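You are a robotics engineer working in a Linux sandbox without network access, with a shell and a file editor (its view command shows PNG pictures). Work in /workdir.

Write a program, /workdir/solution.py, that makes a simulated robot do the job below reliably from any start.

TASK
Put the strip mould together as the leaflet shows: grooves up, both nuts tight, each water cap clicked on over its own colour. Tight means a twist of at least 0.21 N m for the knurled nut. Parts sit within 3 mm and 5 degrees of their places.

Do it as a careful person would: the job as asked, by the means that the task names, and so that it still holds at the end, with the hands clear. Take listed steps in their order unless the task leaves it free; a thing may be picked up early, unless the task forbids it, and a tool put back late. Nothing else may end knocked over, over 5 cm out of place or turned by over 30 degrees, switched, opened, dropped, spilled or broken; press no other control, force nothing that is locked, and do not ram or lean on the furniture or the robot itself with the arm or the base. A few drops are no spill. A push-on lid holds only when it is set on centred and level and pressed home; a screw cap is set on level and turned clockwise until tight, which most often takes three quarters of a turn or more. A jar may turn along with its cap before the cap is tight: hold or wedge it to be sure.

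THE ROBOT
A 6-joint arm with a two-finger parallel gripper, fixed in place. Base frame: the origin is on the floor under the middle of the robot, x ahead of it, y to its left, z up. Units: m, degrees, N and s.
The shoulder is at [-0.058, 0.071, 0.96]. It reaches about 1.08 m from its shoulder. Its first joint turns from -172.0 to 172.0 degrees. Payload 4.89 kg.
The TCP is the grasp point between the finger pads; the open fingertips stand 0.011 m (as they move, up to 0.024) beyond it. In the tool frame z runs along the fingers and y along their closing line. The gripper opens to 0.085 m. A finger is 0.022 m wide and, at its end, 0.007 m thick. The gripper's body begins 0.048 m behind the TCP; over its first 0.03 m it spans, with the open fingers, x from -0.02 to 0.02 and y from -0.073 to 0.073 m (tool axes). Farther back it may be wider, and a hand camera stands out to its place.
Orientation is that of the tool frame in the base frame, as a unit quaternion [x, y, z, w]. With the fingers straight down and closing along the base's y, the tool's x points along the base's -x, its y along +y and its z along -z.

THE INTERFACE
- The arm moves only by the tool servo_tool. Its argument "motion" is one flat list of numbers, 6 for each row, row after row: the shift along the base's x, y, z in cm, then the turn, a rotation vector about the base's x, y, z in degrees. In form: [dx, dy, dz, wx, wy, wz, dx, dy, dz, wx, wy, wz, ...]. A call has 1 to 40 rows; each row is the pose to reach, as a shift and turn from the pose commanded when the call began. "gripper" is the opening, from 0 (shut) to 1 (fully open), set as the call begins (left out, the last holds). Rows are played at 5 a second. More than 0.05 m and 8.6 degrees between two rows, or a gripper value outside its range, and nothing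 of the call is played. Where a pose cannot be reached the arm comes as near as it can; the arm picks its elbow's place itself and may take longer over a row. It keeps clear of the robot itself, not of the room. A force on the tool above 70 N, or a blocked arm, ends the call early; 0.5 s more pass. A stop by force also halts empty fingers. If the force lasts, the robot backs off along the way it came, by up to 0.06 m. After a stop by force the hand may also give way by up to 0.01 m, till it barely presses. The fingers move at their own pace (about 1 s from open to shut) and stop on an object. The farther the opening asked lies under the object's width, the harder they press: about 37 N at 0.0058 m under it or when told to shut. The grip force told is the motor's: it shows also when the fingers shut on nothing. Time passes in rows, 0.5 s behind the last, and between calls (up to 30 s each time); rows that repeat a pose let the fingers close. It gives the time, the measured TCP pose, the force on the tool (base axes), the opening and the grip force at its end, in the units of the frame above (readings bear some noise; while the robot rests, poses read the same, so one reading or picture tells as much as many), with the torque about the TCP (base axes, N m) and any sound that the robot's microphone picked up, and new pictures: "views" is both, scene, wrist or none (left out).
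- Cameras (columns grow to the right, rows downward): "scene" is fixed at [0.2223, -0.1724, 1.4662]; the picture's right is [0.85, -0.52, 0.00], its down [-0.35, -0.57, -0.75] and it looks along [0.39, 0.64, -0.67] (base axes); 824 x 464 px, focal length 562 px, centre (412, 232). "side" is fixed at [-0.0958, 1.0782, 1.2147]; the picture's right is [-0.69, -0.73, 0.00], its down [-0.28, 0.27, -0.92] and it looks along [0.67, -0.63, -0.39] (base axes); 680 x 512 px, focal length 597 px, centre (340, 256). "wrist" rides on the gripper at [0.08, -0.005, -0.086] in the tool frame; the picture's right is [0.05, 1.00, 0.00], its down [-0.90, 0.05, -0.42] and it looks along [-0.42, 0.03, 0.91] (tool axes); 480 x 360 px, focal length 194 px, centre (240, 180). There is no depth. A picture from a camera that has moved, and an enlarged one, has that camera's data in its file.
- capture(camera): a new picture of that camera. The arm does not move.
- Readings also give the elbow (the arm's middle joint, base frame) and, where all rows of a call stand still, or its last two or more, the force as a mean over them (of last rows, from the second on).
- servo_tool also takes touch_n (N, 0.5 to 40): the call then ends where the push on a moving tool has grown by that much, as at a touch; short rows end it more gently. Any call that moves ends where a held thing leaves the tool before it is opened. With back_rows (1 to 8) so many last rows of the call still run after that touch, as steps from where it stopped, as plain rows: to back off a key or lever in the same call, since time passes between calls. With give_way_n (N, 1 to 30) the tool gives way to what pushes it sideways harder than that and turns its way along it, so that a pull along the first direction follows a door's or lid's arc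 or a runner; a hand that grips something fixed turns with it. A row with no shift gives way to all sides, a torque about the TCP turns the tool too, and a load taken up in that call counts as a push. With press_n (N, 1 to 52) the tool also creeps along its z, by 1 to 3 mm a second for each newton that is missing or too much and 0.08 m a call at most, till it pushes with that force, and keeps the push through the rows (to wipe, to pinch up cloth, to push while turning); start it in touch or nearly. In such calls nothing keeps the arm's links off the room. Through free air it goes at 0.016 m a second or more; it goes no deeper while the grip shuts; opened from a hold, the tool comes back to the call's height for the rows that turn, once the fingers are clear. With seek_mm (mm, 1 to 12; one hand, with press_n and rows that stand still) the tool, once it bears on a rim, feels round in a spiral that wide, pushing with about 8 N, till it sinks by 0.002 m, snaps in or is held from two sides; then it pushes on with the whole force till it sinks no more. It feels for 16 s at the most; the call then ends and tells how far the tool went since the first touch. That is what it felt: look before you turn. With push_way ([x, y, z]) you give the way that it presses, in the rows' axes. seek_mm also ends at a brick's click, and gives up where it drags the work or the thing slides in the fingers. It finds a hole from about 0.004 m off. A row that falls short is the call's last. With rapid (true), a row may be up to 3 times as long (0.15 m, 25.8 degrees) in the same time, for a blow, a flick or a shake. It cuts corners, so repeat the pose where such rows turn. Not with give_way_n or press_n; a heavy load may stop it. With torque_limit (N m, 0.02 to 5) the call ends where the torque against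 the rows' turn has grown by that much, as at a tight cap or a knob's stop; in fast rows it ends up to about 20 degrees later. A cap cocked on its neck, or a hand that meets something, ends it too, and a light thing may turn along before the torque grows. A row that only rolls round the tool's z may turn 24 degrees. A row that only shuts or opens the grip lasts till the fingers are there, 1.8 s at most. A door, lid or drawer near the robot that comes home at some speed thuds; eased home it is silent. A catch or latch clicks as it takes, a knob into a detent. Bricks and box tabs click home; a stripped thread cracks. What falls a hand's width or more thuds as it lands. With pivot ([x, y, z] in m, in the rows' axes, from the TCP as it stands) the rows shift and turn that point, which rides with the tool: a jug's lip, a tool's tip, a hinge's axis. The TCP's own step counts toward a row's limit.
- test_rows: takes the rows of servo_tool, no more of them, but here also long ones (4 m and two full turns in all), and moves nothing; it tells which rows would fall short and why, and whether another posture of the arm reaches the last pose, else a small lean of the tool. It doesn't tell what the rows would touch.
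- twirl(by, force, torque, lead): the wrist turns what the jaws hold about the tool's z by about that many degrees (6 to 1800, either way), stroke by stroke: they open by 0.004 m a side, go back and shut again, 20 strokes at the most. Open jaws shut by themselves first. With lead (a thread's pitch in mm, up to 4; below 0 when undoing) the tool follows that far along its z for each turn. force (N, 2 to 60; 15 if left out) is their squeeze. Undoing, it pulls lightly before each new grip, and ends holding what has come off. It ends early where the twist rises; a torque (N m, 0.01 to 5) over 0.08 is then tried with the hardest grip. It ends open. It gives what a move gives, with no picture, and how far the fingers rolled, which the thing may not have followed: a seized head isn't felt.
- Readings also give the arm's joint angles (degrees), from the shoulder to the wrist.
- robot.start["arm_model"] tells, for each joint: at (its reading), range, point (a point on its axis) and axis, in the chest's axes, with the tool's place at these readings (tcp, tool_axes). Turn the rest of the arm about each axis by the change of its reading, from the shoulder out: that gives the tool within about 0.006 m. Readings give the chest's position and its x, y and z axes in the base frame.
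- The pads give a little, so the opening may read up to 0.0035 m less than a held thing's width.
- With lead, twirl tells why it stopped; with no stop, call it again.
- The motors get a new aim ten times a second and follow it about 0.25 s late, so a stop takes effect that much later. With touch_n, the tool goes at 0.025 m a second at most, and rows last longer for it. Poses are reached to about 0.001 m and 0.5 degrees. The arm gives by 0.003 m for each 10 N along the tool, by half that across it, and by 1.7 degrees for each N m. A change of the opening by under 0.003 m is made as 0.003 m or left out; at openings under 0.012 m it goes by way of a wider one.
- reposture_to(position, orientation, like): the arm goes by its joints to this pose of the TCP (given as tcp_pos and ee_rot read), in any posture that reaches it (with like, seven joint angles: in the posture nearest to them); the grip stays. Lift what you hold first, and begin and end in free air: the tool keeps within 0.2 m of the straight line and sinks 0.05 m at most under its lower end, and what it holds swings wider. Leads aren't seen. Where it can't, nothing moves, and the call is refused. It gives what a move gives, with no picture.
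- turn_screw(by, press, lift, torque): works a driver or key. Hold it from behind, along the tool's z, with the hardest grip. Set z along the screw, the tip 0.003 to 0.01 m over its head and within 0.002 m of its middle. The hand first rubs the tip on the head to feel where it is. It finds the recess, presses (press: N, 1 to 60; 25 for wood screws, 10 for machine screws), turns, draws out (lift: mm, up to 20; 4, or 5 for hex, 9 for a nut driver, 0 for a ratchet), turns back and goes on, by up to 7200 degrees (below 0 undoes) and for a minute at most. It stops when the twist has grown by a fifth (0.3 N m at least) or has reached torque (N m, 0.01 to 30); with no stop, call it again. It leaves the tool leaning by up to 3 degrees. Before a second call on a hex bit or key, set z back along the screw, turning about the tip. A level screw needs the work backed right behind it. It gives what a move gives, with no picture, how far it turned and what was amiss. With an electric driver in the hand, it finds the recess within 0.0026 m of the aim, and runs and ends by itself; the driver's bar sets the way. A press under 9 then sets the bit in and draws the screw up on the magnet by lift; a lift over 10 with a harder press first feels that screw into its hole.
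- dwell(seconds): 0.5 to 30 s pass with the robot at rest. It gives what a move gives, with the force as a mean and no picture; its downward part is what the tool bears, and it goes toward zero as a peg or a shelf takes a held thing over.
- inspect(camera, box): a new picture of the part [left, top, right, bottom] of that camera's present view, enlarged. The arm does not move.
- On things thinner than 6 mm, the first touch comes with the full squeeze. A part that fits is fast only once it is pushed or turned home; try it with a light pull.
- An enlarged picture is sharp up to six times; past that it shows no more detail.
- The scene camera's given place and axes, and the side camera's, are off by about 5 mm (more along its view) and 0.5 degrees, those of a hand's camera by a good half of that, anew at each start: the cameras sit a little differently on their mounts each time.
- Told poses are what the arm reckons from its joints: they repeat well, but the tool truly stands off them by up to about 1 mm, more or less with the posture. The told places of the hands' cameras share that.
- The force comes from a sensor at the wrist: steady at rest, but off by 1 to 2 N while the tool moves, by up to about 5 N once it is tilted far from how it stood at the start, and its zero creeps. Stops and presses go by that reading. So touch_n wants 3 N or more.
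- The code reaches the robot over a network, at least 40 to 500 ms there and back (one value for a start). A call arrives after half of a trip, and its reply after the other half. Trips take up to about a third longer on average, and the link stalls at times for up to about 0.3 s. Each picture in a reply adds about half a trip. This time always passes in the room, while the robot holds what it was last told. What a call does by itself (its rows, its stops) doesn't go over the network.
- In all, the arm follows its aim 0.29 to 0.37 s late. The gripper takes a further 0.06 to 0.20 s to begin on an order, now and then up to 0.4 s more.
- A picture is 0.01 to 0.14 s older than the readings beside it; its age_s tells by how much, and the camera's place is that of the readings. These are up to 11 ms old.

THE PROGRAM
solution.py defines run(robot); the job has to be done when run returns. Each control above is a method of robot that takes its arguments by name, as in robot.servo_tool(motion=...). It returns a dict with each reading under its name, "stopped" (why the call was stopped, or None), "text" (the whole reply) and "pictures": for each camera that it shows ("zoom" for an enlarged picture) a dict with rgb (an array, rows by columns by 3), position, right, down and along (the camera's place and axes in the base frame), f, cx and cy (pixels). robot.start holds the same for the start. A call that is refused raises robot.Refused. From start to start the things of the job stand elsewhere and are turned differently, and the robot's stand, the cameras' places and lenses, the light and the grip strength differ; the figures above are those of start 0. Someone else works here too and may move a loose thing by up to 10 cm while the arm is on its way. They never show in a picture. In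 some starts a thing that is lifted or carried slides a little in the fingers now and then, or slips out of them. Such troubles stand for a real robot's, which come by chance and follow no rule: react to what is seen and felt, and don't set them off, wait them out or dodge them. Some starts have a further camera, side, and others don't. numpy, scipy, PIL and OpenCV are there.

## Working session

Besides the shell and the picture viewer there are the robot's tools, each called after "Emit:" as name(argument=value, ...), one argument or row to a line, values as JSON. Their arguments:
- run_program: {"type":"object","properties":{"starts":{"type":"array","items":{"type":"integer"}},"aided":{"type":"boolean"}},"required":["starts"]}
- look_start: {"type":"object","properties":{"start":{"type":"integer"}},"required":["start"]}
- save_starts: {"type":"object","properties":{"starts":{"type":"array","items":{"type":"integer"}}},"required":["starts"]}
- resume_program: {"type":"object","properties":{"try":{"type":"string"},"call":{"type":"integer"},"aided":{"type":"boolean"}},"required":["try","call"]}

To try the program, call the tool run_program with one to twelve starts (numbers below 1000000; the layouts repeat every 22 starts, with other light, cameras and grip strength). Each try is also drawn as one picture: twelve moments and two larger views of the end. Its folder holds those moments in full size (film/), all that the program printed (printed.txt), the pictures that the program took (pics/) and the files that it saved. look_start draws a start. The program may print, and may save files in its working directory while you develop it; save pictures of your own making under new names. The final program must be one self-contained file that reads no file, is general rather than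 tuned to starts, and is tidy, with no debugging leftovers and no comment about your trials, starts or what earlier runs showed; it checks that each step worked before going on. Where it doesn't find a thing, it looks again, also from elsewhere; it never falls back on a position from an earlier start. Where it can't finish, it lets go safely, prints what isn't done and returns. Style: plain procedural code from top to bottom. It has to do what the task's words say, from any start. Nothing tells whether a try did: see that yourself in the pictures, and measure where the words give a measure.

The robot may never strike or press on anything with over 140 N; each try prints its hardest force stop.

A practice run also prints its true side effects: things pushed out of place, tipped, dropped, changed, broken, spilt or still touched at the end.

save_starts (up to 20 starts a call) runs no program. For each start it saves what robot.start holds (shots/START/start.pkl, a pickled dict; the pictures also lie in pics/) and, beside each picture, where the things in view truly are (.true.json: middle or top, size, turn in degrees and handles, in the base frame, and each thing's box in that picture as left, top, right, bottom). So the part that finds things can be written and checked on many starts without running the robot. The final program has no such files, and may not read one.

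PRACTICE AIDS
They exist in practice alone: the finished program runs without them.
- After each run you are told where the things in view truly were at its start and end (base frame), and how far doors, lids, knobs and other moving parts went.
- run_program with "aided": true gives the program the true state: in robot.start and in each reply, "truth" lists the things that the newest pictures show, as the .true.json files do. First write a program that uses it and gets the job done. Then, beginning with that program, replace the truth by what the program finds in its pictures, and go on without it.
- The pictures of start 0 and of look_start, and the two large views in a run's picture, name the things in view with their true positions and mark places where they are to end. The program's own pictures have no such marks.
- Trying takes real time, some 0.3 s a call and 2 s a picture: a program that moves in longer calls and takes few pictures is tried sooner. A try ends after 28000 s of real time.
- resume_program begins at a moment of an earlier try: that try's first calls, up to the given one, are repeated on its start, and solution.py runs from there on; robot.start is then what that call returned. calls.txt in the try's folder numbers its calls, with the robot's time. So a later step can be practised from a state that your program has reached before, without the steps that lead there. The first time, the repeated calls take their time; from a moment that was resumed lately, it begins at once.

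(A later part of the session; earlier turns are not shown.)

```bash
cd /workdir && cat src/70_ways.py src/90_job.py
```

```text
# ---------------------------------------------------------------- keeping clear

def surface(kind):
    """Points all over a thing's skin, in its own frame."""
    if kind not in S.skins:
        box, step = corners(kind), 8 if kind == "leaflet" else 2.5
        axes = [np.linspace(a, b, int((b - a) / step) + 2) for a, b in zip(box[0], box[-1])]
        grid = np.stack(np.meshgrid(*axes), -1).reshape(-1, 3)
        gap = outside(kind, grid)
        S.skins[kind] = np.vstack([grid[(gap < 0.01) & (gap > -step)], edges(kind, step)[0]])
    return S.skins[kind]


def obstacles(without=None):
    return cKDTree(np.vstack([S.clutter] + [apply(T, surface(kind)) for kind, T in scenery(without)]))


def clearance(poses, width, tree, load=()):
    """The least gap between the robot, with the points of its load, and all else."""
    balls = [robot_balls(T, width) for T in poses]
    balls += [np.c_[apply(T, load), np.zeros(len(load))] for T in poses if len(load)]
    balls = np.vstack(balls)
    nearest = tree.query(balls[:, :3], distance_upper_bound=70)[0]
    return (np.minimum(nearest, balls[:, 2] - S.table + 6) - balls[:, 3]).min()


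def before_leaflet(T):
    """The pose, drawn forward to where the hand turns clear of the leaflet."""
    card = things("leaflet")[0].pose
    back = np.cross([0, 0, 1], card[:3, 0])
    return pose(*-back * max(0, (T[:3, 3] - card[:3, 3]) @ back + 150)) @ T


def ways_out(T, height):
    """Ways from T into free air: straight up, also forward, or round the leaflet's end as well."""
    card = things("leaflet")[0].pose
    up = within_reach(raised(T, height - T[2, 3]), 0)
    aside = within_reach(pose(*card[:3, 0] * 70 * np.sign(apply(inv(card), T[:3, 3])[0])) @ up, 0)
    return [up], [up, before_leaflet(up)], [up, aside, before_leaflet(aside)]


def travel(goal, width=None):
    """Go to goal by the lowest way on which the robot and its load keep clear."""
    tree = obstacles(S.held)
    load = apply(S.grip, edges(S.held.kind, 6)[0]) if S.held else ()
    widest = max(S.width, width or 0)
    ends = [(T, min(6, clearance([T], widest, tree, load)) - 2) for T in (S.aim, goal)]

    def is_clear(T, caution):  # it may be as tight as at the way's ends only close to them
        gap = min(10, *(gap + norm(change(end, T) * [1, 1, 0, 3, 3, 3]) / 8 for end, gap in ends))
        return slack(T) > -1 and clearance([T], widest, tree, load) > min(gap, caution * gap)

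    lowest = S.table + 110
    if S.held:
        lowest = S.table + 27 + max(T[2, 3] - apply(T, load)[:, 2].min() for T in (S.aim, goal))
    lowest = max(lowest, *(min(T[2, 3], S.table + 150) for T in (S.aim, goal)))
    for caution, height in product((1, 0.3), lowest + np.array([0, 10, 20, 30, 45, 60, 80, 120])):
        for out, back in sorted(product(ways_out(S.aim, height), ways_out(goal, height)),
                                key=lambda pair: len(pair[0] + pair[1])):
            stops = out + back[::-1]
            rows = line(S.aim, stops[0], 20)
            rows += [T for A, B in zip(stops, stops[1:]) for T in [A] + swing(A, B)]
            rows += [stops[-1]] + line(stops[-1], goal, 20) + [goal]
            if all(is_clear(T, caution) for A, B in zip([S.aim] + rows, rows) for T in line(A, B, 14)):
                dev('travel height', height - S.table, 'stops', len(out), len(back))  #dev
                if not play(rows, width):
                    raise Trouble("the arm was stopped on its way")
                return
    raise Trouble("there is no clear way")


# ---------------------------------------------------------------- putting in

# How far a part goes down from where it first meets its guide, and how far short of its
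# seat it may stop and yet be caught by the guide.
TRAVEL = {"runner block": (12, 7.5), "cavity insert": (12, 9.3), "end stop": (12, 7.5), "guide pillar": (12, 6),
          "top plate": (35, 12), "guide bush": (34, 7.5), "sprue bush": (11, 7.5), "locating ring": (11, 6.5),
          "knurled nut": (15, 12), "red cap": (12, 7), "blue cap": (12, 7)}


def direct_plan(kind, loose, seat):
    """The loose part and the grip with which it goes straight to its seat, if there is one."""
    for lean in (0,) if kind == "knurled nut" else (0, 6, -6, 12, -12):
        plans = []
        for thing in loose:
            if thing.pose[2, 2] < 0.9:
                continue
            tree, level = obstacles(thing), settled(kind, thing.pose)
            early = 9 if kind == "cavity insert" else 2
            starts = [(thing.pose @ inv(level) @ H, w) for H, w in grips(kind, level, lean)]
            starts = [(ease(H, w + 12, tree), H, w) for H, w in starts]
            ends = [(ease(raised(H, early), w + 8, tree), H, w) for H, w in grips(kind, seat, lean)]
            for (first, H, width), (second, goal, other_width) in product(starts, ends):
                if first + second > -np.inf and abs(width - other_width) < 2:
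                    plans.append((first + second - width / 15, thing, H, width, goal @ inv(H) @ thing.pose))
        if plans:
            dev('plan', lean, max(plan[0] for plan in plans))  #dev
            return max(plans, key=lambda plan: plan[0])[1:]


def sight_base(point):
    """See exactly where the mould is, round a point of it."""
    view = look(point + np.array(list(product((-70, 70), (-70, 70), (0,)))), 4)
    S.held.pose = S.hand @ S.grip
    others = scenery(S.things[0])
    T = search("base", [S.base], [view], 3, 0.75, others)[0]
    T, score = fit("base", T, [view], [2, 2, 0.02, 0, 0, 0.3], others, 1)
    dev('base', score, change(np.eye(4), inv(S.base) @ T).round(2))  #dev
    if score < 0.28:
        raise Trouble("the mould is not where it was")
    move_base(raised(T, S.table - T[2, 3]))


def lower_in(place):
    """Lower the held part into its place on the mould; returns how far short it stopped."""
    kind = S.held.kind
    depth, caught = np.array(TRAVEL[kind]) * S.scale
    for nudge in ((0, 0), (0, 0), (1.2, 0), (-1.2, 0), (0, 1.2), (0, -1.2), (2.4, 0), (-2.4, 0)):
        sight_load()
        sight_base((S.base @ place)[:3, 3])
        goal = S.base @ place @ inv(S.grip) @ pose(*nudge)
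        slide(raised(goal, depth + 3))
        slide(raised(goal, -2), step=2, touch_n=10)
        if is_long(kind):  # an end that catches tilts it in the fingers
            sight_load()
        short = (apply(S.hand @ S.grip, corners(kind)) - apply(S.base @ place, corners(kind)))[:, 2].max()
        if not is_long(kind):
            short = S.hand[2, 3] - goal[2, 3]
        dev('LOWERED', kind, nudge, change(inv(S.base) @ goal, inv(S.base) @ S.hand).round(2), short)  #dev
        if short < caught:
            return short
        slide(raised(goal, depth + 5), step=6, rest=1)
    raise Trouble(f"the {kind} does not go in")


def press(thing, force):
    """Press a part with the fingertips till it snaps in or bears the force; returns its height over its seat."""
    width = {"guide bush": 16, "locating ring": 27}.get(thing.kind, 0) * S.scale
    top = apply(thing.pose, [0, 0, corners(thing.kind)[:, 2].max()])
    tree = obstacles(thing)
    yaws = heading(thing.pose[:, 0]) + np.arange(0, 360, 15 if is_round(thing.kind) else 180)
    H = max((hand_down(top + [0, 0, 0.1 * abs(lean)], yaw, lean) @ pose(z=-tip_length(width))
             for yaw in yaws for lean in (0, 6, -6, 12, -12)),
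            key=lambda H: ease(raised(H, 8), width, tree) - norm(change(S.aim, H)[3:]) / 100 - 50 * abs(H[2, 0]))
    back_off(35)
    play(swing(S.aim, raised(H, 22)) + [raised(H, 22)] * 3, width)
    slide(raised(H, -4), step=2, touch_n=10)
    for _ in range(11):
        if S.hand[2, 3] < H[2, 3] - 3:
            S.things, S.handled = [other for other in S.things if other is not thing], None
            raise Trouble(f"no {thing.kind} is felt in its place")
        if S.clicked or S.force[2] > force or not slide(raised(S.aim, -3.5), rest=2):
            break
    height = S.hand[2, 3] - H[2, 3]
    dev('PRESSED', thing.kind, S.force[2], height, S.clicked)  #dev
    slide(raised(H, 12), step=6)
    return height


def tighten(short):
    """Run the gripped nut, so far short of its seat, down its stud until it takes the twist."""
    torque = float(np.clip(0.0115 * S.reply["grip_force"], 0.26, 0.32))  # short of where the pads slip
    goal, S.held = raised(S.hand, -short), None
    for _ in range(8):
        note(S.robot.twirl(by=1800, force=20, torque=torque, lead=float(np.clip(short / 2.5, 0.1, 1.5))))
        S.aim, S.steady = S.hand.copy(), 0
        dev_move([S.aim], {})  #dev
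        short = max(0, short - 1.4 * S.reply["fingers rolled"] / 360)
        if S.reply["stopped"]:
            break
        slide(tool_pose(goal[:3, 3] + [0, 0, short], np.array([0, 0, -1]), roll_of(S.hand)), rest=1)
    return "torque asked for" in S.reply["text"] and short < 2


def is_seated(thing):
    """Whether the picture shows the part in its seat."""
    views = [picture_of(thing.kind, thing.pose, 6)]
    freedom = [0.5, 0.5, 0.1, 0, 0, 0 if is_round(thing.kind) else 1]
    T = search(thing.kind, [thing.pose], views, 1.5, 0.5, scenery(thing))[0]
    score = max(fit(thing.kind, guess, views, freedom, scenery(thing), 0.5)[1] for guess in (T, thing.pose))
    dev('seated', thing.kind, score, change(inv(S.base) @ thing.pose, inv(S.base) @ T).round(2))  #dev
    return score > 0.3


def fetch(kind, loose, place):
    """Take one of the loose parts over its place; returns the place, the way round that it goes in."""
    plan = direct_plan(kind, loose, S.base @ place)
    for _ in range(4):
        if plan is None:
            bring_round(loose)
            plan = direct_plan(kind, loose, S.base @ place)
    if plan is None:
        raise Trouble(f"no grip takes the {kind} to its place")
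    thing, H, width, seat = plan
    pick(thing, H, width)
    travel(raised(seat, TRAVEL[kind][0] * S.scale + 8) @ inv(S.grip))
    return inv(S.base) @ seat


def put_in(kind, place):
    """Fit a part of this kind in its place on the mould."""
    seat = S.base @ place
    loose = [thing for thing in things(kind) if not thing.fitted]
    loose = ([thing for thing in loose if norm(change(seat, thing.pose)[:2]) < 15]
             or [thing for thing in loose if thing.astray] or loose)
    S.in_vain = 0 if loose else S.in_vain + 1
    if not loose:
        raise Trouble(f"no {kind} is found")
    thing = S.handled = loose[0]
    short, S.clicked = thing.pose[2, 3] - seat[2, 3], False
    caught = (norm(change(seat, thing.pose)[:2]) < 2.5 and short < TRAVEL[kind][1] * S.scale
              and thing.pose[2, 2] > 0.98)
    if not caught:
        place = fetch(kind, loose, place)
        thing, short = S.held, lower_in(place)
    elif kind == "knurled nut":
        H = min((H for H, _ in grips(kind, raised(seat, short))), key=lambda H: abs(roll_of(H)))
        travel(raised(H, 30), 45)
        slide(H, step=5, touch_n=6)
        play([S.aim], width=0)
    if kind == "knurled nut":
        done = tighten(short)
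    else:
        let_go()
        done = short < 1.5 and not caught
    thing.pose = S.base @ place
    if kind.endswith("cap"):
        done = press(thing, 52) < 0.2 or S.clicked
    elif not done and kind != "knurled nut":
        done = any(press(thing, force) < 2 for force in (12, 40))
    back_off()
    if not (is_seated(thing) and done):
        raise Trouble(f"the {kind} is not home")
    thing.fitted, S.failed = True, []


def look_over():
    """Make sure that the parts on top are still in their places."""
    travel(within_reach(S.base @ hand_down([0, -40, 150], 90)), 85)
    gone = [thing for thing in S.things if thing.fitted and thing.pose[2, 3] > S.table + 14
            and thing.kind != "top plate" and not is_seated(thing)]
    for thing in gone:
        thing.fitted = False
    if gone:
        raise Trouble(f"the {gone[0].kind} has left its place")


def read_steps(views):
    """The leaflet's steps: each part with its place on the mould."""
    places = [("runner block", 0, 0, 8), ("cavity insert", 0, 19, 8), ("cavity insert", 0, -19, 8),
              ("end stop", -109, 0, 8), ("end stop", 109, 0, 8),
              ("guide pillar", -130, 0, 8), ("guide pillar", 130, 0, 8), ("top plate", 0, 0, 30),
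              ("guide bush", -130, 0, 31), ("guide bush", 130, 0, 31), ("sprue bush", 0, 0, 31),
              ("locating ring", 0, 0, 42), ("knurled nut", -62, 0, 42), ("knurled nut", 62, 0, 42)]
    for x, y in NIPPLES:
        collar = apply(S.base, [apply(pose(x, y, 18, yaw), [7, 0, 0]) * S.scale for yaw in range(0, 360, 30)])
        red, _, blue = np.median([sample(view.rgb, project(view, collar))
                                  for view in nearest_views(views, collar[0], 3)], axis=(0, 1))
        places.append(("red cap" if red > blue else "blue cap", x, y, 18.5))
    return [(kind, pose(*np.array(at) * S.scale, yaw=90 * (kind == "end stop"))) for kind, *at in places]


def open_steps():
    return [(kind, place) for kind, place in S.steps if not any(
        thing.fitted and norm(change(S.base @ place, thing.pose)[:3]) < 5 for thing in things(kind))]


def get_clear():
    """After a mishap: put back what is still held, and lift the hand."""
    play([S.aim] * 5)
    if S.held and S.width > 5:
        slide(within_reach(raised(S.aim, 10), 0))
        came_from, S.grip = S.taken
        return set_down(came_from)
    S.held = None
    back_off(30)


def assemble():
    """See how things stand, and do the steps that are still open."""
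    if not S.things:
        find_base()
        calibrate()
    views = survey()
    take_stock(views)
    S.steps = S.steps or read_steps(views)
    dev_stocked()  #dev
    for kind, place in open_steps():
        devlog('=====', kind, place[:2, 3].round())  #dev
        put_in(kind, place)
        if kind == "knurled nut":  # its jolts can shake other parts out
            look_over()
    look_over()
    back_off(80)


def run(robot):
    begin(robot)
    setbacks = []  # how many steps were open at each mishap
    while len(setbacks) < 14 and setbacks.count(len(open_steps())) < 5:
        try:
            if setbacks:
                get_clear()
            assemble()
            print("The mould is put together.")
            return
        except (Trouble, robot.Refused) as trouble:
            devlog('TROUBLE', trouble)  #dev
            print("Setback:", trouble)
            setbacks.append(len(open_steps()))
    print("Not done:", ", ".join(kind for kind, _ in open_steps()) if S.steps else "all steps")
    try:
        get_clear()
    except (Trouble, robot.Refused):  # leave the part on whatever is under it
        S.held = None
        slide(raised(S.aim, -150), step=4, touch_n=5)
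        let_go()
        back_off()
```

```bash
cd /workdir && cat src/60_survey.py; cat dev/devhooks.py dev/e15.py; cat build.sh final.sh tools/lg.sh
```

```text
# ---------------------------------------------------------------- finding the parts

CELL = 2.0  # of the bench map
COLOUR = {"top plate": "light", "rack": "wood", "cavity insert": "copper",
          "red cap": "red", "blue cap": "blue", "guide bush": "brass", "runner block": "brass",
          "locating ring": "plain", "knurled nut": "plain", "end stop": "plain",
          "sprue bush": "plain", "guide pillar": "plain"}
KIT = {"top plate": 1, "cavity insert": 2, "rack": 1, "red cap": 2, "blue cap": 2, "guide bush": 2,
       "runner block": 1, "locating ring": 1, "knurled nut": 2, "sprue bush": 1, "end stop": 2,
       "guide pillar": 2}


def cells(shape=(400, 610)):
    """Offsets from the middle of a map with so many cells, at the height where it cuts things."""
    y, x = (np.indices(shape) - (np.array(shape)[:, None, None] - 1) / 2) * CELL
    return np.dstack([x, y, 0 * x + 7])


def bench_maps(views):
    """For each colour, and for bare bench: in what share of the views each cell shows it."""
    grid = apply(S.bench, cells())
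    sums, total = {}, 1e-9
    for view in views:
        pixels = project(view, grid)
        covered = hidden(view, grid[::4, ::4].reshape(-1, 3)).reshape(grid[::4, ::4, 0].shape)
        covered = cv2.resize(cv2.dilate(covered.astype(np.uint8), None), grid.shape[1::-1]) > 0
        seen = in_picture(view, pixels) & ~covered
        weight = seen / norm(grid - camera_of(view)[:3, 3], axis=2) ** 2 * 1e5
        rgb = sample(cv2.GaussianBlur(view.rgb, (0, 0), 0.8), pixels).astype(np.float32)
        middle_of_bench = seen & (norm((cells()[..., :2] - (0, -80)) / (2, 1), axis=2) < 220)
        if middle_of_bench.sum() < 500:
            continue
        plain = np.median(rgb[middle_of_bench], axis=0) + 8
        tone = np.log((rgb + 8) / plain)
        for tolerance in (0.3, 0.16, 0.12):
            bare = (abs(tone.mean(2)) < tolerance) & (np.ptp(tone, axis=2) < 0.1) & seen
            spread = cv2.blur(np.dstack([tone * bare[..., None], bare]), (41, 41))
            tone -= spread[..., :3] / (spread[..., 3:] + 0.02)
        masks = colour_masks(rgb, np.sqrt(plain / plain.mean()))
        masks = {name: mask & ~bare for name, mask in masks.items()}
        masks.update(bare=bare, light=masks["plain"] & (tone.mean(2) > -0.1))
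        for name, mask in masks.items():
            sums[name] = sums.get(name, 0) + weight * mask
        total = total + weight
    return {name: (value / total).astype(np.float32) for name, value in sums.items()}


def footprint(kind, T, shape, margin=0.0):
    """The cells of a map of that shape which the thing covers; T is from the map's middle."""
    outline = apply(T, edges(kind, 3)[0])[:, :2] / CELL + (np.array(shape[::-1]) - 1) / 2
    mask = np.zeros(shape, np.uint8)
    cv2.fillConvexPoly(mask, cv2.convexHull((outline * 16).astype(np.int32)), 1, shift=4)
    return ndimage.distance_transform_edt(mask == 0) * CELL <= margin


def prospects(kind, rest, maps):
    """Where the map, outside the known things, looks most like the thing in this resting position."""
    card = apply(inv(things("leaflet")[0].pose) @ S.bench, cells())
    allowed = (abs(card[..., 0]) > extent("leaflet")[0] / 2 - 10) | (card[..., 1] < 0)
    for other, T in scenery():
        allowed &= ~footprint(other, inv(S.bench) @ T, allowed.shape, 3)
    colour_map = maps[COLOUR[kind]] * allowed
    size = norm(np.ptp(apply(rest, corners(kind)), axis=0)[:2])
    shape = (int(size / CELL / 2) * 2 + 15,) * 2
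    yaws = [0] if is_round(kind, rest) else np.arange(-90, 90, np.clip(600 / size, 3, 15))
    matches = []
    for yaw in yaws:
        inner, near, outer = (footprint(kind, pose(yaw=yaw) @ rest, shape, margin) for margin in (1, 5, 11))
        rim = outer & ~near
        matches.append(cv2.filter2D(colour_map ** 1.5, -1, inner / inner.sum() - rim / rim.sum()))
    apart = np.zeros_like(allowed)
    for level in (0.3, 0.5, 0.7, 0.9):
        _, patches, boxes, _ = cv2.connectedComponentsWithStats((colour_map > level).astype(np.uint8))
        apart |= ((boxes[:, 2:4].max(1) < size + 100) & (boxes[:, 4] > 0.2 * inner.sum()))[patches]
    best = np.max(matches, axis=0) * allowed * ndimage.binary_dilation(apart, iterations=8)
    best_yaw, found = np.argmax(matches, axis=0), []
    while len(found) < 60 and best.max() > 0.15:
        i, j = np.unravel_index(best.argmax(), best.shape)
        T = pose(*cells()[i, j, :2], yaw=yaws[best_yaw[i, j]]) @ rest
        found.append((best[i, j], S.bench @ T))
        best[footprint(kind, T, best.shape, 8)] = 0
    return found


def nearest_views(views, point, count):
    seeing = [view for view in views if in_picture(view, project(view, point), 10)
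              and not hidden(view, point[None])[0]]
    return sorted(seeing, key=lambda view: norm(camera_of(view)[:3, 3] - point))[:count]


def turned(kind, T, swing_of_ends, count):
    """Guesses at a pose, turned a little either way."""
    most = 0 if is_round(kind, T) else min(60, np.degrees(2 * swing_of_ends / extent(kind).max()))
    pivot = pose(*apply(T, middle(kind)))
    return [pivot @ pose(yaw=turn) @ inv(pivot) @ T for turn in np.unique(np.linspace(-most, most, count))]


def admit(kind, rated, views):
    """Take the best rated poses, in plain sight and clear of known things, for the lacking parts."""
    for _, T in sorted(rated, key=lambda entry: -entry[0]):
        centre = apply(T, middle(kind))
        apart = all(norm(centre - apply(U, middle(other))) > 12 and outside(other, apply(inv(U), centre)) > 3
                    for other, U in scenery())
        if lacking(kind) and apart and len(nearest_views(views, centre, 2)) == 2:
            add_thing(kind, T)


def find_upright(kind, views, maps):
    """Find the lacking things of a kind that stand on the bench."""
    rough, rated = [], []
    for match, T in prospects(kind, resting(kind, pose()), maps):
        near = nearest_views(views, apply(T, middle(kind)), 4)
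        T, score = search(kind, turned(kind, T, 18, 11), near[:3], 7.5, 1.5)
        rough.append((score + 0.1 * match, match, T, near))
    for _, match, T, near in sorted(rough, key=lambda entry: -entry[0])[:lacking(kind) + 6]:
        T = search(kind, turned(kind, T, 3, 7), near, 2, 1)[0]
        T, score = fit(kind, T, near, [3, 3, 0, 0, 0, 0 if is_round(kind) else 5], scenery(), 1)
        dev(kind, match, score, (inv(S.bench) @ T)[:2, 3].round())  #dev
        if score > 0.33:
            rated.append((score + 0.3 * match, T))
    admit(kind, rated, views)


def is_on_bench(points, margin):
    """Whether points lie within the ground where things stood at first, or that near to it."""
    ground = Delaunay([T[:2, 3] + step for _, T in S.first_scenery for step in product((-margin, margin), repeat=2)])
    return ground.find_simplex(points[..., :2]) >= 0


def read_map(image, points):
    return sample(image, apply(inv(S.bench), points)[..., :2] / CELL + (np.array(image.shape[::-1]) - 1) / 2)


def find_leaflet(light):
    """The leaflet leans back from its bright lower edge, behind the mould."""
    def brightness(T, x, y):
        return read_map(light, apply(T, np.c_[x, 0 * x + y, 0 * x]))

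    x = np.arange(-150, 151, 10)
    T = max((S.base @ pose(0, y, 6, yaw) for y in range(45, 220, 2) for yaw in range(-30, 31)),
            key=lambda T: (brightness(T, x, 4) + brightness(T, x, 12) - 2 * brightness(T, x, -4)).sum())
    x = np.arange(-400, 400)
    run = np.cumsum(np.max([brightness(T, x, y) for y in (3, 6)], axis=0) - brightness(T, x, -5) - 0.3)
    gain = np.where(abs(x - x[:, None] - 430) < 70, run - run[:, None], -np.inf)
    left, right = x[list(np.unravel_index(gain.argmax(), gain.shape))]
    half = (right - left) / 2 / S.scale  # the model widens upward, where it is less certain
    SHAPES["leaflet"] = [solid((0, half + 1, 2), (1.5 * half, half + 8, 7), at=(0, 2))]
    add_thing("leaflet", T @ pose((left + right) / 2, roll=-25))


def survey():
    """Look the bench over from above; after a look in vain, from somewhat other places."""
    spread, ahead = [(1, 0), (1.25, 35), (0.8, -35)][S.in_vain % 3]
    views = []
    if things("leaflet"):
        travel(within_reach(raised(before_leaflet(S.aim), S.table + 200 - S.aim[2, 3])))
    slide(within_reach(raised(S.aim, S.table + 280 - S.aim[2, 3])), width=85)
    for x, y in ((330, 30), (330, -170), (110, -170), (-110, -170), (-330, -170), (-330, 30), (0, -30)):
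        T = within_reach(S.bench @ hand_down([40 + x * spread, y + ahead, 280], 90))
        play(swing(S.aim, T) + [T])
        views.append(mosaic("wrist", 3, (0, 0), S.lens.rgb.shape[1::-1]))
    return views


def move_base(T):
    """Take T as the mould's pose; what is fitted to it goes along."""
    for thing in S.things:
        if thing.fitted:
            thing.pose = T @ inv(S.base) @ thing.pose
    S.base = T


def follow_base(views):
    """Make sure where the mould stands."""
    views = nearest_views(views, S.base[:3, 3], 3)
    on_it = [(thing.kind, inv(S.base) @ thing.pose) for thing in S.things[1:] if thing.fitted]
    for most, reach, step in ((1, 4, 1), (40, 130, 5)):
        guesses = [S.base @ pose(yaw=yaw) for yaw in np.linspace(-most, most, most + 3)]
        T = search("base", guesses, views, reach, step)[0]
        T = search("base", turned("base", T, 4, 7), views, 5, 1)[0]
        T, score = fit("base", T, views, [3, 3, 0, 0, 0, 2], [(kind, T @ U) for kind, U in on_it], 1)
        dev('follow base', score, change(S.base, T))  #dev
        if score > 0.35:
            return move_base(T)
    raise Trouble("the mould is not found again")


def find_pillars(views):
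    """Find the lacking pillars in the rack's holes."""
    rated = []
    for rack, x in product(things("rack"), (-45, 0, 45)):
        T = rack.pose @ pose(x * S.scale, 0, 4 * S.scale)
        near, others = nearest_views(views, T[:3, 3], 4), [("rack", rack.pose)]
        T = search("guide pillar", [T], near, 3, 1, others)[0]
        T, score = fit("guide pillar", T, near, [3, 3, 0, 0, 0, 0], others, 1)
        dev('pillar', x, score)  #dev
        if score > 0.33:
            rated.append((score, T))
    admit("guide pillar", rated, views)


def lacking(kind):
    return KIT[kind] - len(things(kind))


def lies_still(thing, views):
    near = nearest_views(views, apply(thing.pose, middle(thing.kind)), 4)
    freedom = [1, 1, 0, 0, 0, 0 if is_round(thing.kind, thing.pose) else 2]
    T, score = fit(thing.kind, thing.pose, near, freedom, scenery(thing), 1)
    dev('still', thing.kind, score, change(thing.pose, T).round(1))  #dev
    return score > 0.33 and not differing([(thing.kind, T)], scenery())


def find_clutter(maps):
    """Points on whatever else lies about."""
    known = np.zeros(maps["bare"].shape, bool)
    for kind, T in scenery():
        known |= footprint(kind, inv(S.bench) @ T, known.shape, 45 if kind == "leaflet" else 12)
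    rest = ndimage.binary_opening((maps["bare"] < 0.15) & ~known, iterations=2)
    _, patches, boxes, _ = cv2.connectedComponentsWithStats(rest.astype(np.uint8))
    small = (boxes[:, 2:4].max(1) * CELL < 250)[patches] & ndimage.binary_erosion(rest)
    return np.vstack([apply(raised(S.bench, z), cells()[small]) for z in (-3, 5, 13)])


def take_stock(views):
    """Find the mould, the leaflet, the loose parts and the clutter."""
    follow_base(views)
    if not things("leaflet"):
        find_leaflet(bench_maps(views)["light"])
    maps = bench_maps(views)
    S.things = [thing for thing in S.things if thing.fitted or thing.kind == "leaflet"
                or thing is not S.handled and lies_still(thing, views)]
    for kind in KIT:
        if kind == "guide pillar":
            find_pillars(views)
        is_due = any(kind == due for due, _ in open_steps()[:1])
        lost = sum(kind == other != "rack" for other, _ in S.first_scenery) - len(things(kind))
        for _ in range(lost):
            find_stray(kind, views, S.first_views, 0.6 if is_due else 0.9)
        if lacking(kind):
            find_upright(kind, views, maps)
        if lacking(kind) and is_due and S.in_vain:
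            find_stray(kind, views, [tidied(view) for view in views], 1.15)
    if not S.first_views:
        S.first_views, S.first_scenery = views, scenery()
    S.clutter = find_clutter(maps)
    dev('STOCK lacking', {kind: lacking(kind) for kind in KIT if lacking(kind)}, [(t.kind, round(t.pose[2, 2], 1)) for t in S.things[2:] if t.pose[2, 2] < 0.99 and t.kind != 'leaflet'])  #dev


import os, pickle, time, traceback, sys
np.set_printoptions(suppress=True, precision=2, linewidth=200)
DEV = SimpleNamespace(n=0, t0=time.time(), moves=True, save=True, log=None)
def devlog(*a):
    if DEV.log is None: DEV.log = open('dev.log', 'a')
    print(*a, file=DEV.log, flush=True)
def dev(*a):
    devlog('  ', *[round(float(x), 3) if isinstance(x, (float, np.floating)) else x for x in a])
STD = ('clock', 'tcp_pos', 'ee_rot', 'wrist_force', 'torque', 'width', 'grip_force', 'joint angles', 'elbow', 'chest position', 'chest axes', 'mean force', "joints allow a turn about the tool's z of")
def dev_move(batch, options):
    r = S.reply
    extra = [l[:220] for l in r['text'].split('\n') if l.split(':')[0] not in STD]
    B = inv(S.base) if hasattr(S, 'base') else np.eye(4)
    devlog('      mv t=%.0f n=%d' % (r['clock'], len(batch)), {k: (round(v, 3) if isinstance(v, float) else v) for k, v in options.items()}, 'p', (B @ S.hand)[:3, 3].round(1), 'err', change(B @ batch[-1], B @ S.hand).round(2), 'F', (B[:3, :3] @ S.force).round(1), 'T', (B[:3, :3] @ r['torque']).round(2), 'w %.1f g %.0f' % (S.width, r['grip_force']), *extra)
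def dev_view(view):
    DEV.n += 1
    view.n = DEV.n
    if DEV.save:
        d = dict(vars(view)); d['rgb'] = cv2.imencode('.jpg', view.rgb, [cv2.IMWRITE_JPEG_QUALITY, 97, cv2.IMWRITE_JPEG_SAMPLING_FACTOR, cv2.IMWRITE_JPEG_SAMPLING_FACTOR_444])[1]
        d['state'] = dev_state()
        with open('views.pkl', 'ab') as f: pickle.dump(d, f)
    devlog('      view', DEV.n, view.rgb.shape[:2], 'f', round(view.f), 'real %.0f' % (time.time() - DEV.t0))
def dev_state():
    return {k: v for k, v in vars(S).items() if k not in ('robot', 'lens', 'reply', 'views', 'clutter', 'bare', 'tree', 'first_views', 'skins')}

def dev_save(name):
    with open(name, 'wb') as f: pickle.dump(({k: v for k, v in vars(S).items() if k not in ('robot', 'reply', 'first_views')}, SHAPES), f)
def dev_load(robot, name):
    d, sh = pickle.load(open(name, 'rb'))
    S.__dict__.update(d); SHAPES.update(sh); S.robot = robot; note(robot.start)
def dev_stocked():
    if not os.path.exists("stock.pkl"): dev_save('stock.pkl')
    S.steps = [s for s in S.steps if not (DEV.skip_nuts and s[0] == 'knurled nut')]
DEV.skip_nuts = False
# stress test: let parts fall on their way
_play, _travel = play, travel
DEV.rng, DEV.drops, DEV.in_travel = None, None, False
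def travel(goal, width=None):
    DEV.in_travel = True
    try: _travel(goal, width)
    finally: DEV.in_travel = False
def play(poses, width=None, **options):
    if DEV.in_travel and S.held and S.steps:
        if DEV.rng is None:
            DEV.rng = np.random.default_rng(int(abs(S.robot.start['tcp_pos'][0]) * 1e4) + int(S.scale * 100))
            DEV.drops = set(DEV.rng.choice(np.arange(1, 19), 5, replace=False).tolist())
        step = len(open_steps())
        if step in DEV.drops:
            DEV.drops.discard(step)
            k = int(DEV.rng.integers(3, max(4, len(poses) - 3)))
            _play(poses[:k])
            held, S.held = S.held, None
            devlog('DROP', held.kind, (inv(S.base) @ S.hand @ S.grip)[:3, 3].round(), k, len(poses))
            _play(poses[k:k + 3], width=S.width + 10)
            _play(line(S.aim, within_reach(raised(S.aim, 25), 0), 12), width=0)
            _play([S.aim] * 2)
            S.held = held
            raise Trouble('dropped on purpose')
    return _play(poses, width, **options)
#!/bin/sh
# build.sh [extra dev file]
cd /workdir && (cat src/[1-9]0*.py; echo; echo; cat dev/devhooks.py $1) > solution.py && python3 -m py_compile solution.py
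#!/bin/sh
cd /workdir && cat src/[1-9]0*.py | grep -v '#dev$' | python3 -c "
import sys, re
sys.stdout.write(re.sub(r'\n{4,}', '\n\n\n', sys.stdin.read()).rstrip() + '\n')" > solution.py && python3 -m py_compile solution.py
#!/bin/sh
# lg.sh run : the log without moves, views and survey details
grep -v -E '^      (mv|view)|^   (top plate|cavity insert|rack|red cap|blue cap|guide bush|runner block|locating ring|knurled nut|sprue bush|end stop|guide pillar|calib|spot|adjust|travel|pillars) ' /workdir/runs/$1/dev.log | sed 's/  */ /g; s/np.float64//g' | cut -c1-${2:-170}
```

```bash
cd /workdir && grep -n -E "TROUBLE|DROP|=====" runs/035_start106/dev.log | head -80; cat runs/035_start106/printed.txt | tail -30
```

```text
124:===== runner block [0. 0.]
165:===== cavity insert [ 0. 20.]
179:DROP cavity insert [-64. -19.  74.] 13 22
183:TROUBLE dropped on purpose
238:===== cavity insert [ 0. 20.]
245:TROUBLE the fingers met something
301:===== cavity insert [ 0. 20.]
308:TROUBLE the fingers met something
363:===== cavity insert [ 0. 20.]
370:TROUBLE the fingers met something
424:===== cavity insert [ 0. 20.]
457:===== cavity insert [  0. -20.]
490:===== end stop [-116.    0.]
515:===== end stop [116.   0.]
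556:===== guide pillar [-138.    0.]
581:===== guide pillar [138.   0.]
606:===== top plate [0. 0.]
633:===== guide bush [-138.    0.]
658:===== guide bush [138.   0.]
683:===== sprue bush [0. 0.]
689:TROUBLE the sprue bush is not where it was
731:TROUBLE the arm was stopped on its way
765:===== sprue bush [0. 0.]
823:===== locating ring [0. 0.]
837:DROP locating ring [ 116. -117.   64.] 11 21
841:TROUBLE dropped on purpose
888:===== locating ring [0. 0.]
913:===== knurled nut [-66.   0.]
954:===== knurled nut [66.  0.]
968:DROP knurled nut [ 68. -79.  69.] 11 17
972:TROUBLE dropped on purpose
1017:===== knurled nut [66.  0.]
1092:===== blue cap [-117.  -59.]
1106:DROP blue cap [ 197. -136.   41.] 4 17
1110:TROUBLE dropped on purpose
1154:===== blue cap [-117.  -59.]
1187:===== red cap [-58. -59.]
1221:===== blue cap [ 58. -59.]
1235:DROP blue cap [ 208. -178.   40.] 4 12
1239:TROUBLE dropped on purpose
1281:===== blue cap [ 58. -59.]
1329:===== red cap [117. -59.]
Setback: dropped on purpose
Setback: the fingers met something
Setback: the fingers met something
Setback: the fingers met something
Setback: the sprue bush is not where it was
Setback: the arm was stopped on its way
Setback: dropped on purpose
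Setback: dropped on purpose
Setback: dropped on purpose
Setback: dropped on purpose
The mould is put together.
```

```bash
cd /workdir && cat src/40_vision.py src/50_base.py
```

```text
# ---------------------------------------------------------------- pictures

def as_view(picture, on_hand):
    camera = pose(*np.array(picture["position"]) * 1000)
    axes = np.c_[picture["right"], picture["down"], picture["along"]]
    camera[:3, :3] = Rotation.from_matrix(axes).as_matrix()
    return SimpleNamespace(rgb=picture["rgb"], told=camera, f=picture["f"],
                           centre=np.array([picture["cx"], picture["cy"]]) - 0.5,
                           hand=S.hand if on_hand else None, width=S.width)


def camera_of(view):
    return view.told if view.hand is None else view.told @ S.camera_error


def project(view, points):
    q = apply(inv(camera_of(view)), points)
    return view.centre + view.f * q[..., :2] / np.maximum(q[..., 2:], 1e-3)


def rays(view, pixels):
    flat = (np.asarray(pixels, float) - view.centre) / view.f
    return np.concatenate([flat, np.ones_like(flat[..., :1])], -1) @ camera_of(view)[:3, :3].T


def pixels_per_mm(view, point):
    return view.f / max(apply(inv(camera_of(view)), point)[2], 30)


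def in_picture(view, pixels, margin=3):
    return ((pixels > margin) & (pixels < np.array(view.rgb.shape[1::-1]) - 1 - margin)).all(-1)


def sample(image, pixels):
    """Interpolated values of an image at an array of pixels."""
    flat = pixels.reshape(-1, 2).astype(np.float32)
    padded = np.resize(flat, (-(-len(flat) // 1000), 1000, 2))
    values = cv2.remap(image, padded, None, cv2.INTER_LINEAR, borderMode=cv2.BORDER_REPLICATE)
    return values.reshape(-1, *image.shape[2:])[:len(flat)].reshape(*pixels.shape[:-1], *image.shape[2:])


def joined(tiles, axis):
    """Pictures set side by side, their exposures matched along the seams."""
    whole = tiles[0].astype(np.float32)
    for tile in tiles[1:]:
        gain = np.median((whole.take([-2, -1], axis).sum((axis, 2)) + 6)
                         / (tile.take([0, 1], axis).sum((axis, 2)) + 6))
        whole = np.concatenate([whole, tile * np.float32(gain)], axis)
    return whole


def mosaic(camera, zoom, low, high):
    """One enlarged picture, put together from as many tiles as cover the box low..high."""
    size = np.array(S.robot.start["pictures"][camera]["rgb"].shape[1::-1])
    tile = (size / zoom).astype(int)
    low, high = np.clip(low, 0, size), np.clip(high, 0, size)
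    count = np.clip(np.ceil((high - low) / tile), 1, int(zoom)).astype(int)
    origin = np.clip((low + high - count * tile) // 2, 0, size - count * tile).astype(int)
    tiles = [[S.robot.inspect(camera=camera, box=np.r_[origin + tile * (i, j),
                                                       origin + tile * (i + 1, j + 1)].tolist())
              ["pictures"]["zoom"] for i in range(count[0])] for j in range(count[1])]
    view = as_view(tiles[0][0], camera == "wrist")
    rows = [joined([tile["rgb"] for tile in row], 1) for row in tiles]
    view.rgb = joined(rows, 0).round().clip(0, 255).astype(np.uint8)
    dev_view(view)  #dev
    return view


def look(points, tiles=1):
    """The sharpest wrist picture of these points that takes no more than so many tiles."""
    S.lens.told = S.hand @ S.mount
    size = np.array(S.lens.rgb.shape[1::-1])
    pixels = np.clip(project(S.lens, points), 0, size)
    low, high = pixels.min(0) - 3, pixels.max(0) + 3
    for zoom in (6, 5, 4, 3, 2, 1.5, 1):
        count = np.ceil(np.minimum(high - low, size) * zoom / size)
        if count.prod() <= tiles and count.max() <= zoom:
            return mosaic("wrist", zoom, low, high)


def hidden(view, points):
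    """Which points the gripper or the leaflet hides."""
    eye = camera_of(view)[:3, 3]
    covered = np.zeros(len(points), bool)
    if view.hand is not None:
        balls = hand_balls(view.width)[:-2]
        centres = apply(view.hand, balls[:, :3]) - eye
        along = unit(points - eye) @ centres.T
        nearest = np.clip(along, 0, norm(points - eye, axis=1)[:, None])
        covered |= ((centres ** 2).sum(1) - 2 * along * nearest + nearest ** 2 < (balls[:, 3] + 1) ** 2).any(1)
    for leaflet in things("leaflet"):
        a, b = apply(inv(leaflet.pose), eye), apply(inv(leaflet.pose), points)
        crossing = a + (b - a) * a[1] / (a[1] - b[:, 1:2] + 1e-9)
        covered |= (a[1] * b[:, 1] < 0) & (outside("leaflet", crossing) < 5)
    return covered


def visible_edges(kind, T, view, others=(), step=1.0):
    """The thing's edge points and directions (own frame) that show in the view."""
    eye = camera_of(view)[:3, 3]
    points, ways = edges(kind, step, apply(inv(T), eye))
    world = apply(T, points)
    keep = in_picture(view, project(view, world)) & (outside(kind, points) < 0.1)
    keep &= ~hidden(view, world)
    for other, place in [(kind, T), *others]:
        if keep.any() and norm(place[:3, 3] - world[keep], axis=1).min() < 260:
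            sight = (world[keep, None] + unit(eye - world[keep])[:, None]
                     * np.geomspace(0.4, 90, 30)[:, None])
            keep[keep] = outside(other, apply(inv(place), sight)).min(1) > -0.08
    return points[keep], ways[keep]


def edge_normals(view, points, ways):
    pixels = project(view, points)
    tangents = unit(project(view, points + 0.1 * ways) - pixels)
    return pixels, tangents[..., ::-1] * [1, -1]


def edges_across(view, pixels, normals, reach):
    """Where the picture has edges along each normal (in pixels), and how clear they are."""
    across = np.arange(-reach - 2, reach + 3)
    grid = (pixels[:, None, None] + normals[:, None, None] * across[:, None, None]
            + (normals[:, ::-1] * [1, -1])[:, None, None] * np.arange(-2, 3)[:, None])
    profile = ndimage.gaussian_filter1d(sample(view.rgb, grid).mean(2), 0.6, axis=1)
    slope = norm(profile[:, 2:] - profile[:, :-2], axis=2)
    before, here, after = slope[:, :-2], slope[:, 1:-1], slope[:, 2:]
    peak = (here > before) & (here >= after)
    peak &= here > 0.3 * ndimage.maximum_filter1d(here, 7, axis=1)
    offset = across[2:-2] + peak * 0.5 * (before - after) / np.minimum(before - 2 * here + after, -1e-6)
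    return offset, peak * here ** 2 / (here ** 2 + 8 ** 2)


def fit(kind, T, views, freedom, others=(), blur=2.0, axes=np.eye(3)):
    """Refine a thing's pose so that its edges lie on those in the views.

    freedom: how far it may shift along and turn about the given axes (0 holds it).
    Returns the pose and the share of its edges that are borne out.
    """
    freedom = np.array(freedom, float)
    free = np.flatnonzero(freedom)
    pivot = pose(*apply(T, middle(kind)))
    pivot[:3, :3] = axes
    local = inv(pivot) @ T
    step = np.clip(extent(kind).max() / 150, 0.7, 2.0)
    x, score, seen = np.zeros(6), 0.0, []
    blurs = [b for b in (4, 2, 1, 0.5, 0.25) if b <= blur] + [0.15]
    for round_, spread in enumerate(blurs):
        T = pivot @ twist(x) @ local
        if round_ in (0, len(blurs) - 2):
            seen = [(view, *visible_edges(kind, T, view, others, step)) for view in views]
            seen = [entry for entry in seen if len(entry[1]) >= 12]
        if not seen:
            return T, 0.0
        terms = []
        for view, points, ways in seen:
            world = apply(T, points)
            sigma = max(0.7, spread * pixels_per_mm(view, world.mean(0)))
            pixels, normals = edge_normals(view, world, ways @ T[:3, :3].T)
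            moves = [project(view, apply(pivot @ twist(x + 0.01 * np.eye(6)[i]) @ local, points))
                     for i in free]
            slopes = ((np.array(moves) - pixels) * normals).sum(2).T / 0.01
            terms.append((*edges_across(view, pixels, normals, int(2.5 * sigma) + 3), slopes, sigma))
        dx = np.zeros(len(free))
        for _ in range(8):
            A = np.diag(1 / freedom[free] ** 2)
            b = -A @ (x[free] + dx)
            support = []
            for offset, clearness, slopes, sigma in terms:
                miss = offset - (slopes @ dx)[:, None]
                pull = clearness * np.exp(-0.5 * (miss / sigma) ** 2)
                total = pull.sum(1)
                weight = total / (total + 0.3) / sigma ** 2
                A += slopes.T @ (slopes * weight[:, None])
                b += slopes.T @ (weight * (pull * miss).sum(1) / (total + 1e-9))
                support.append(pull.max(1))
            dx += np.linalg.solve(A, b)
        x[free] += dx
        score = np.concatenate(support).mean()
    return pivot @ twist(x) @ local, score


def edge_field(view, low, high, shrink):
    """Edge directions (as doubled angles, length up to 1) in a box of the picture."""
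    crop = view.rgb[low[1]:high[1], low[0]:high[0]].astype(np.float32)
    crop = 100 * np.log(cv2.GaussianBlur(crop, (0, 0), max(0.8, 0.25 * shrink)) + 20)
    gx, gy = cv2.Sobel(crop, -1, 1, 0) / 4, cv2.Sobel(crop, -1, 0, 1) / 4
    xx, xy, yy = (gx * gx).sum(2), (gx * gy).sum(2), (gy * gy).sum(2)
    field = np.dstack([xx - yy, 2 * xy]) / (xx + yy + 6 ** 2)[..., None]
    return cv2.GaussianBlur(field, (0, 0), max(0.5, 0.5 * shrink))


def matches(kind, guesses, views, reach, step, others=(), ways=np.eye(3)[:2]):
    """Each guess, shifted along the ways by up to reach to where it matches best, with its score."""
    ticks = np.arange(-round(reach / step), round(reach / step) + 1) * step
    shifts = np.array(list(product(ticks, repeat=len(ways)))) @ ways
    extremes = np.array(list(product(ticks[[0, -1]], repeat=len(ways)))) @ ways
    spacing = np.clip(extent(kind).max() / 40, 2, 8)
    sums, counts = np.zeros((len(guesses), len(shifts))), np.full((len(guesses), 1), 10.0)
    for view in views:
        around = project(view, np.vstack([apply(T, corners(kind)) for T in guesses])[:, None] + extremes)
        size = view.rgb.shape[1::-1]
        low = np.clip(around.min((0, 1)) - 8, 0, size).astype(int)
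        high = np.clip(around.max((0, 1)) + 8, 0, size).astype(int)
        if (high - low).min() < 8:
            continue
        field = edge_field(view, low, high, step * pixels_per_mm(view, guesses[0][:3, 3]))
        field[[0, -1]] = field[:, [0, -1]] = 0
        for i, T in enumerate(guesses):
            points, along = visible_edges(kind, T, view, others, spacing)
            if len(points):
                world = apply(T, points)
                nx, ny = edge_normals(view, world, along @ T[:3, :3].T)[1].T
                found = sample(field, project(view, world + shifts[:, None]) - low)
                sums[i] += (found * np.c_[nx * nx - ny * ny, 2 * nx * ny]).sum((1, 2))
                counts[i] += len(points)
    return [(pose(*shifts[scores.argmax()]) @ T, scores.max()) for T, scores in zip(guesses, sums / counts)]


def search(*details):
    """The best of the matches."""
    return max(matches(*details), key=lambda match: match[1])


def hues(rgb, grey):
    """Log ratios of red to green and of green to blue; grey is the picture's neutral tint."""
    r, g, b = np.moveaxis(np.log((rgb + 8.0) / grey), -1, 0)
    return r - g, g - b


def colour_masks(rgb, grey):
    """Which pixels have which of the kit's colours."""
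    warm, yellow = hues(rgb, grey)
    return {"red": (warm > 0.4) & (yellow < 0.45 * warm),
            "blue": (warm + yellow < -0.45) & (yellow < -0.2),
            "copper": (warm > 0.28) & (yellow > 0.45 * warm) & (yellow < 2.2 * warm),
            "brass": (yellow > 0.35) & (yellow > 1.7 * warm),
            "wood": (warm > 0.1) & (yellow > 0.2),
            "plain": (abs(warm) < 0.28) & (abs(yellow) < 0.35)}


def tint(view):
    grey = np.median(view.rgb[:view.rgb.shape[0] * 2 // 3:4, ::4].reshape(-1, 3), axis=0) + 8.0
    return np.sqrt(grey / grey.mean())


# ---------------------------------------------------------------- finding the mould

def spot_base(view):
    """The mould's pose in one picture, guessed from its red collars and proved by its edges."""
    warm, yellow = hues(cv2.GaussianBlur(view.rgb, (0, 0), 0.8), tint(view))
    red = ((warm > 0.3) & (yellow < 0.6 * warm)).astype(np.uint8)
    red = cv2.morphologyEx(red, cv2.MORPH_CLOSE, np.ones((3, 3)))
    boxes = cv2.connectedComponentsWithStats(red)[2][1:]
    boxes = sorted((box for box in boxes if box[4] >= 12), key=lambda box: -box[4])[:30]
    eye = camera_of(view)[:3, 3]
    blue = [(x, y, 8) for x in (-140, -83, -33, 33, 83, 140) for y in (-63, -52)]
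    blue += [(x, y, 16) for x in (-85, -35, 35, 85) for y in (-19, 19)]
    grey = [(x, y, 20) for x in (-138, -124, 124, 138) for y in (-22, 22)]
    grey += [(-38, 0, 20), (38, 0, 20), (-12, -54, 8), (12, -54, 8)]
    blueness = -(warm + yellow).astype(np.float32)
    guesses = []
    for one, two in permutations(boxes, 2):
        a, b = rays(view, [box[:2] + box[2:4] / 2 - 0.5 for box in (one, two)])
        if max(a[2], b[2]) > -0.1:
            continue
        a, b = a / -a[2], b / -b[2]
        for (x1, y), (x2, _) in combinations(NIPPLES, 2):
            collar = eye + a * S.scale * (x2 - x1) / (norm(b - a) + 1e-9)
            if 12 < max(one[2:4]) / pixels_per_mm(view, collar) < 34:
                T = pose(*collar, yaw=heading(b - a)) @ pose(*-S.scale * np.array([x1, y, 15]))
                on_blue, on_grey = (sample(blueness, project(view, apply(T, S.scale * np.array(p))))
                                    for p in (blue, grey))
                guesses.append((np.clip(on_blue[:, None] - on_grey, -0.3, 0.3).mean(), T))
    best, best_score = None, 0.42
    for contrast, T in sorted(guesses, key=lambda guess: -guess[0])[:3]:
        if contrast > 0.19:
            T, score = fit("base", T, [view], [30, 30, 30, 0, 0, 5], blur=4)
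            dev('spot', contrast, score, T[:3, 3].round())  #dev
            if score > best_score:
                best, best_score = T, score
    return best


def within_reach(T, spare=10):
    """The pose, drawn toward the robot until the arm reaches it with so much to spare."""
    inward = np.r_[unit((S.shoulder - T[:3, 3])[:2]), 0]
    for _ in range(60):
        if slack(T) > spare:
            break
        near = norm(forearm_end(T) - S.shoulder) < 400
        T = pose(*inward * (-10 if near else 10)) @ T
    return T


def find_base():
    """Sight the mould from two places; where the sight lines meet tells its size."""
    size = S.robot.start["pictures"]["scene"]["rgb"].shape[1::-1]
    height = S.hand[2, 3] + 60
    view = mosaic("scene", 2, (0, 0), size)
    first = spot_base(view)
    for bearing in (20, -20, 55, -55):
        if first is None:
            T = hand_down(apply(pose(*S.shoulder[:2], height, yaw=bearing), [430, 0, 0]), bearing, 10)
            slide(raised(S.aim, height - S.aim[2, 3]))
            play(swing(S.aim, T) + [T])
            view = mosaic("wrist", 2, (0, 0), S.lens.rgb.shape[1::-1])
            first = spot_base(view)
    if first is None:
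        raise Trouble("the mould is not to be seen")
    first_eye = camera_of(view)[:3, 3]
    for aside in (0, 150, -150):
        T = first @ hand_down([aside, -110, max(270, S.aim[2, 3] - first[2, 3])], 90)
        T = within_reach(T)
        slide(raised(S.aim, T[2, 3] - S.aim[2, 3]), width=85)
        play(swing(S.aim, T) + [T])
        view = mosaic("wrist", 2, (0, 0), S.lens.rgb.shape[1::-1])
        second, eye = spot_base(view), camera_of(view)[:3, 3]
        if second is not None and norm(eye - first_eye) > 100:
            apart = (second[:3, 3] - eye) - (first[:3, 3] - first_eye)
            S.scale = (first_eye - eye) @ apart / (apart @ apart)
            S.base = pose(*eye + S.scale * (second[:3, 3] - eye), yaw=heading(second[:, 0]))
            dev('base', S.scale, S.base[:3, 3], heading(S.base[:, 0]))  #dev
            return
    raise Trouble("the mould is not to be seen from the hand")


def adjust(sightings, touched=None):
    """The mould's pose and size and the camera's seat that explain all the sightings."""
    marks = np.array([(x, y, z) for x in (-130, -45, 45, 130) for y, z in ((-56, 18), (25, 19))])

    def take(x):
        S.base, S.scale, S.camera_error = pose(*x[:3], yaw=x[3]), x[4], twist(x[5:])

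    def misses(x):
        take(x)
        terms = [x[5:] / [30, 30, 30, 4, 4, 4]]
        for view, in_camera in sightings:
            seen = apply(in_camera, marks)
            pixels = view.centre + view.f * seen[:, :2] / seen[:, 2:]
            miss = project(view, apply(S.base, marks * S.scale)) - pixels
            terms.append((miss * seen[:, 2:] / view.f)[in_picture(view, pixels)].ravel())
        if touched is not None:
            terms.append([10 * (x[2] + 20 * S.scale - touched)])
        return np.concatenate(terms)

    start = np.r_[S.base[:3, 3], heading(S.base[:, 0]), S.scale, change(np.eye(4), S.camera_error)]
    result = least_squares(misses, start, loss="soft_l1", f_scale=0.3, x_scale="jac")
    take(result.x)
    dev('adjust', result.x.round(3), 'rms', np.sqrt((result.fun[6:] ** 2).mean()).round(3))  #dev


def calibrate():
    """Look at the mould from several sides and touch it, to learn how the camera sits."""
    sightings = []
    for x, y, z, yaw in ((0, -40, 200, 90), (0, -45, 110, 90), (0, -55, 125, 35),
                         (0, -55, 125, 145), (-70, -60, 130, 100), (70, -60, 130, 80)):
        T = within_reach(S.base @ hand_down([x, y, z], yaw))
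        play(swing(S.aim, T) + [T] * 2)
        view = look(apply(S.base, corners("base")), tiles=4)
        guess = search("base", [S.base], [view], 10, 1.5)[0]
        T, score = fit("base", guess, [view], [10, 10, 20, 1, 1, 2], blur=4)
        dev('calib', round(score, 2), change(S.base, T).round(2))  #dev
        if score > 0.4:
            in_camera = inv(camera_of(view)) @ T
            in_camera[:3, 3] /= S.scale
            sightings.append((view, in_camera))
        if len(sightings) >= 2:
            adjust(sightings)
    if len(sightings) < 4:
        raise Trouble("the mould is not seen clearly enough")
    on_land = S.base @ hand_down(np.array([38, 0, 20]) * S.scale + [0, 0, tip_length(0)], 90)
    slide(raised(on_land, 70), width=0, rest=3)
    slide(raised(on_land, 14))
    if slide(raised(on_land, -14), step=2, touch_n=4):
        raise Trouble("the mould is not felt where it is seen")
    slide(raised(S.aim, -1.2), rest=2)
    adjust(sightings, S.hand[2, 3] - tip_length(0))
    S.table, S.bench = S.base[2, 3], S.base @ pose(-40)
    add_thing("base", S.base)
    slide(raised(on_land, 70))


def begin(robot):
    S.__dict__.clear()
    S.robot, S.skins, S.held, S.handled = robot, {}, None, None
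    S.clicked, S.steady, S.in_vain = False, 1, 0
    S.things, S.first_views, S.first_scenery, S.failed, S.steps = [], [], [], [], []
    note(robot.start)
    read_arm(robot.start)
    S.aim = S.hand.copy()
    S.scale, S.camera_error = 1.0, np.eye(4)
    S.lens = as_view(robot.start["pictures"]["wrist"], True)
    S.mount = inv(S.hand) @ S.lens.told
```

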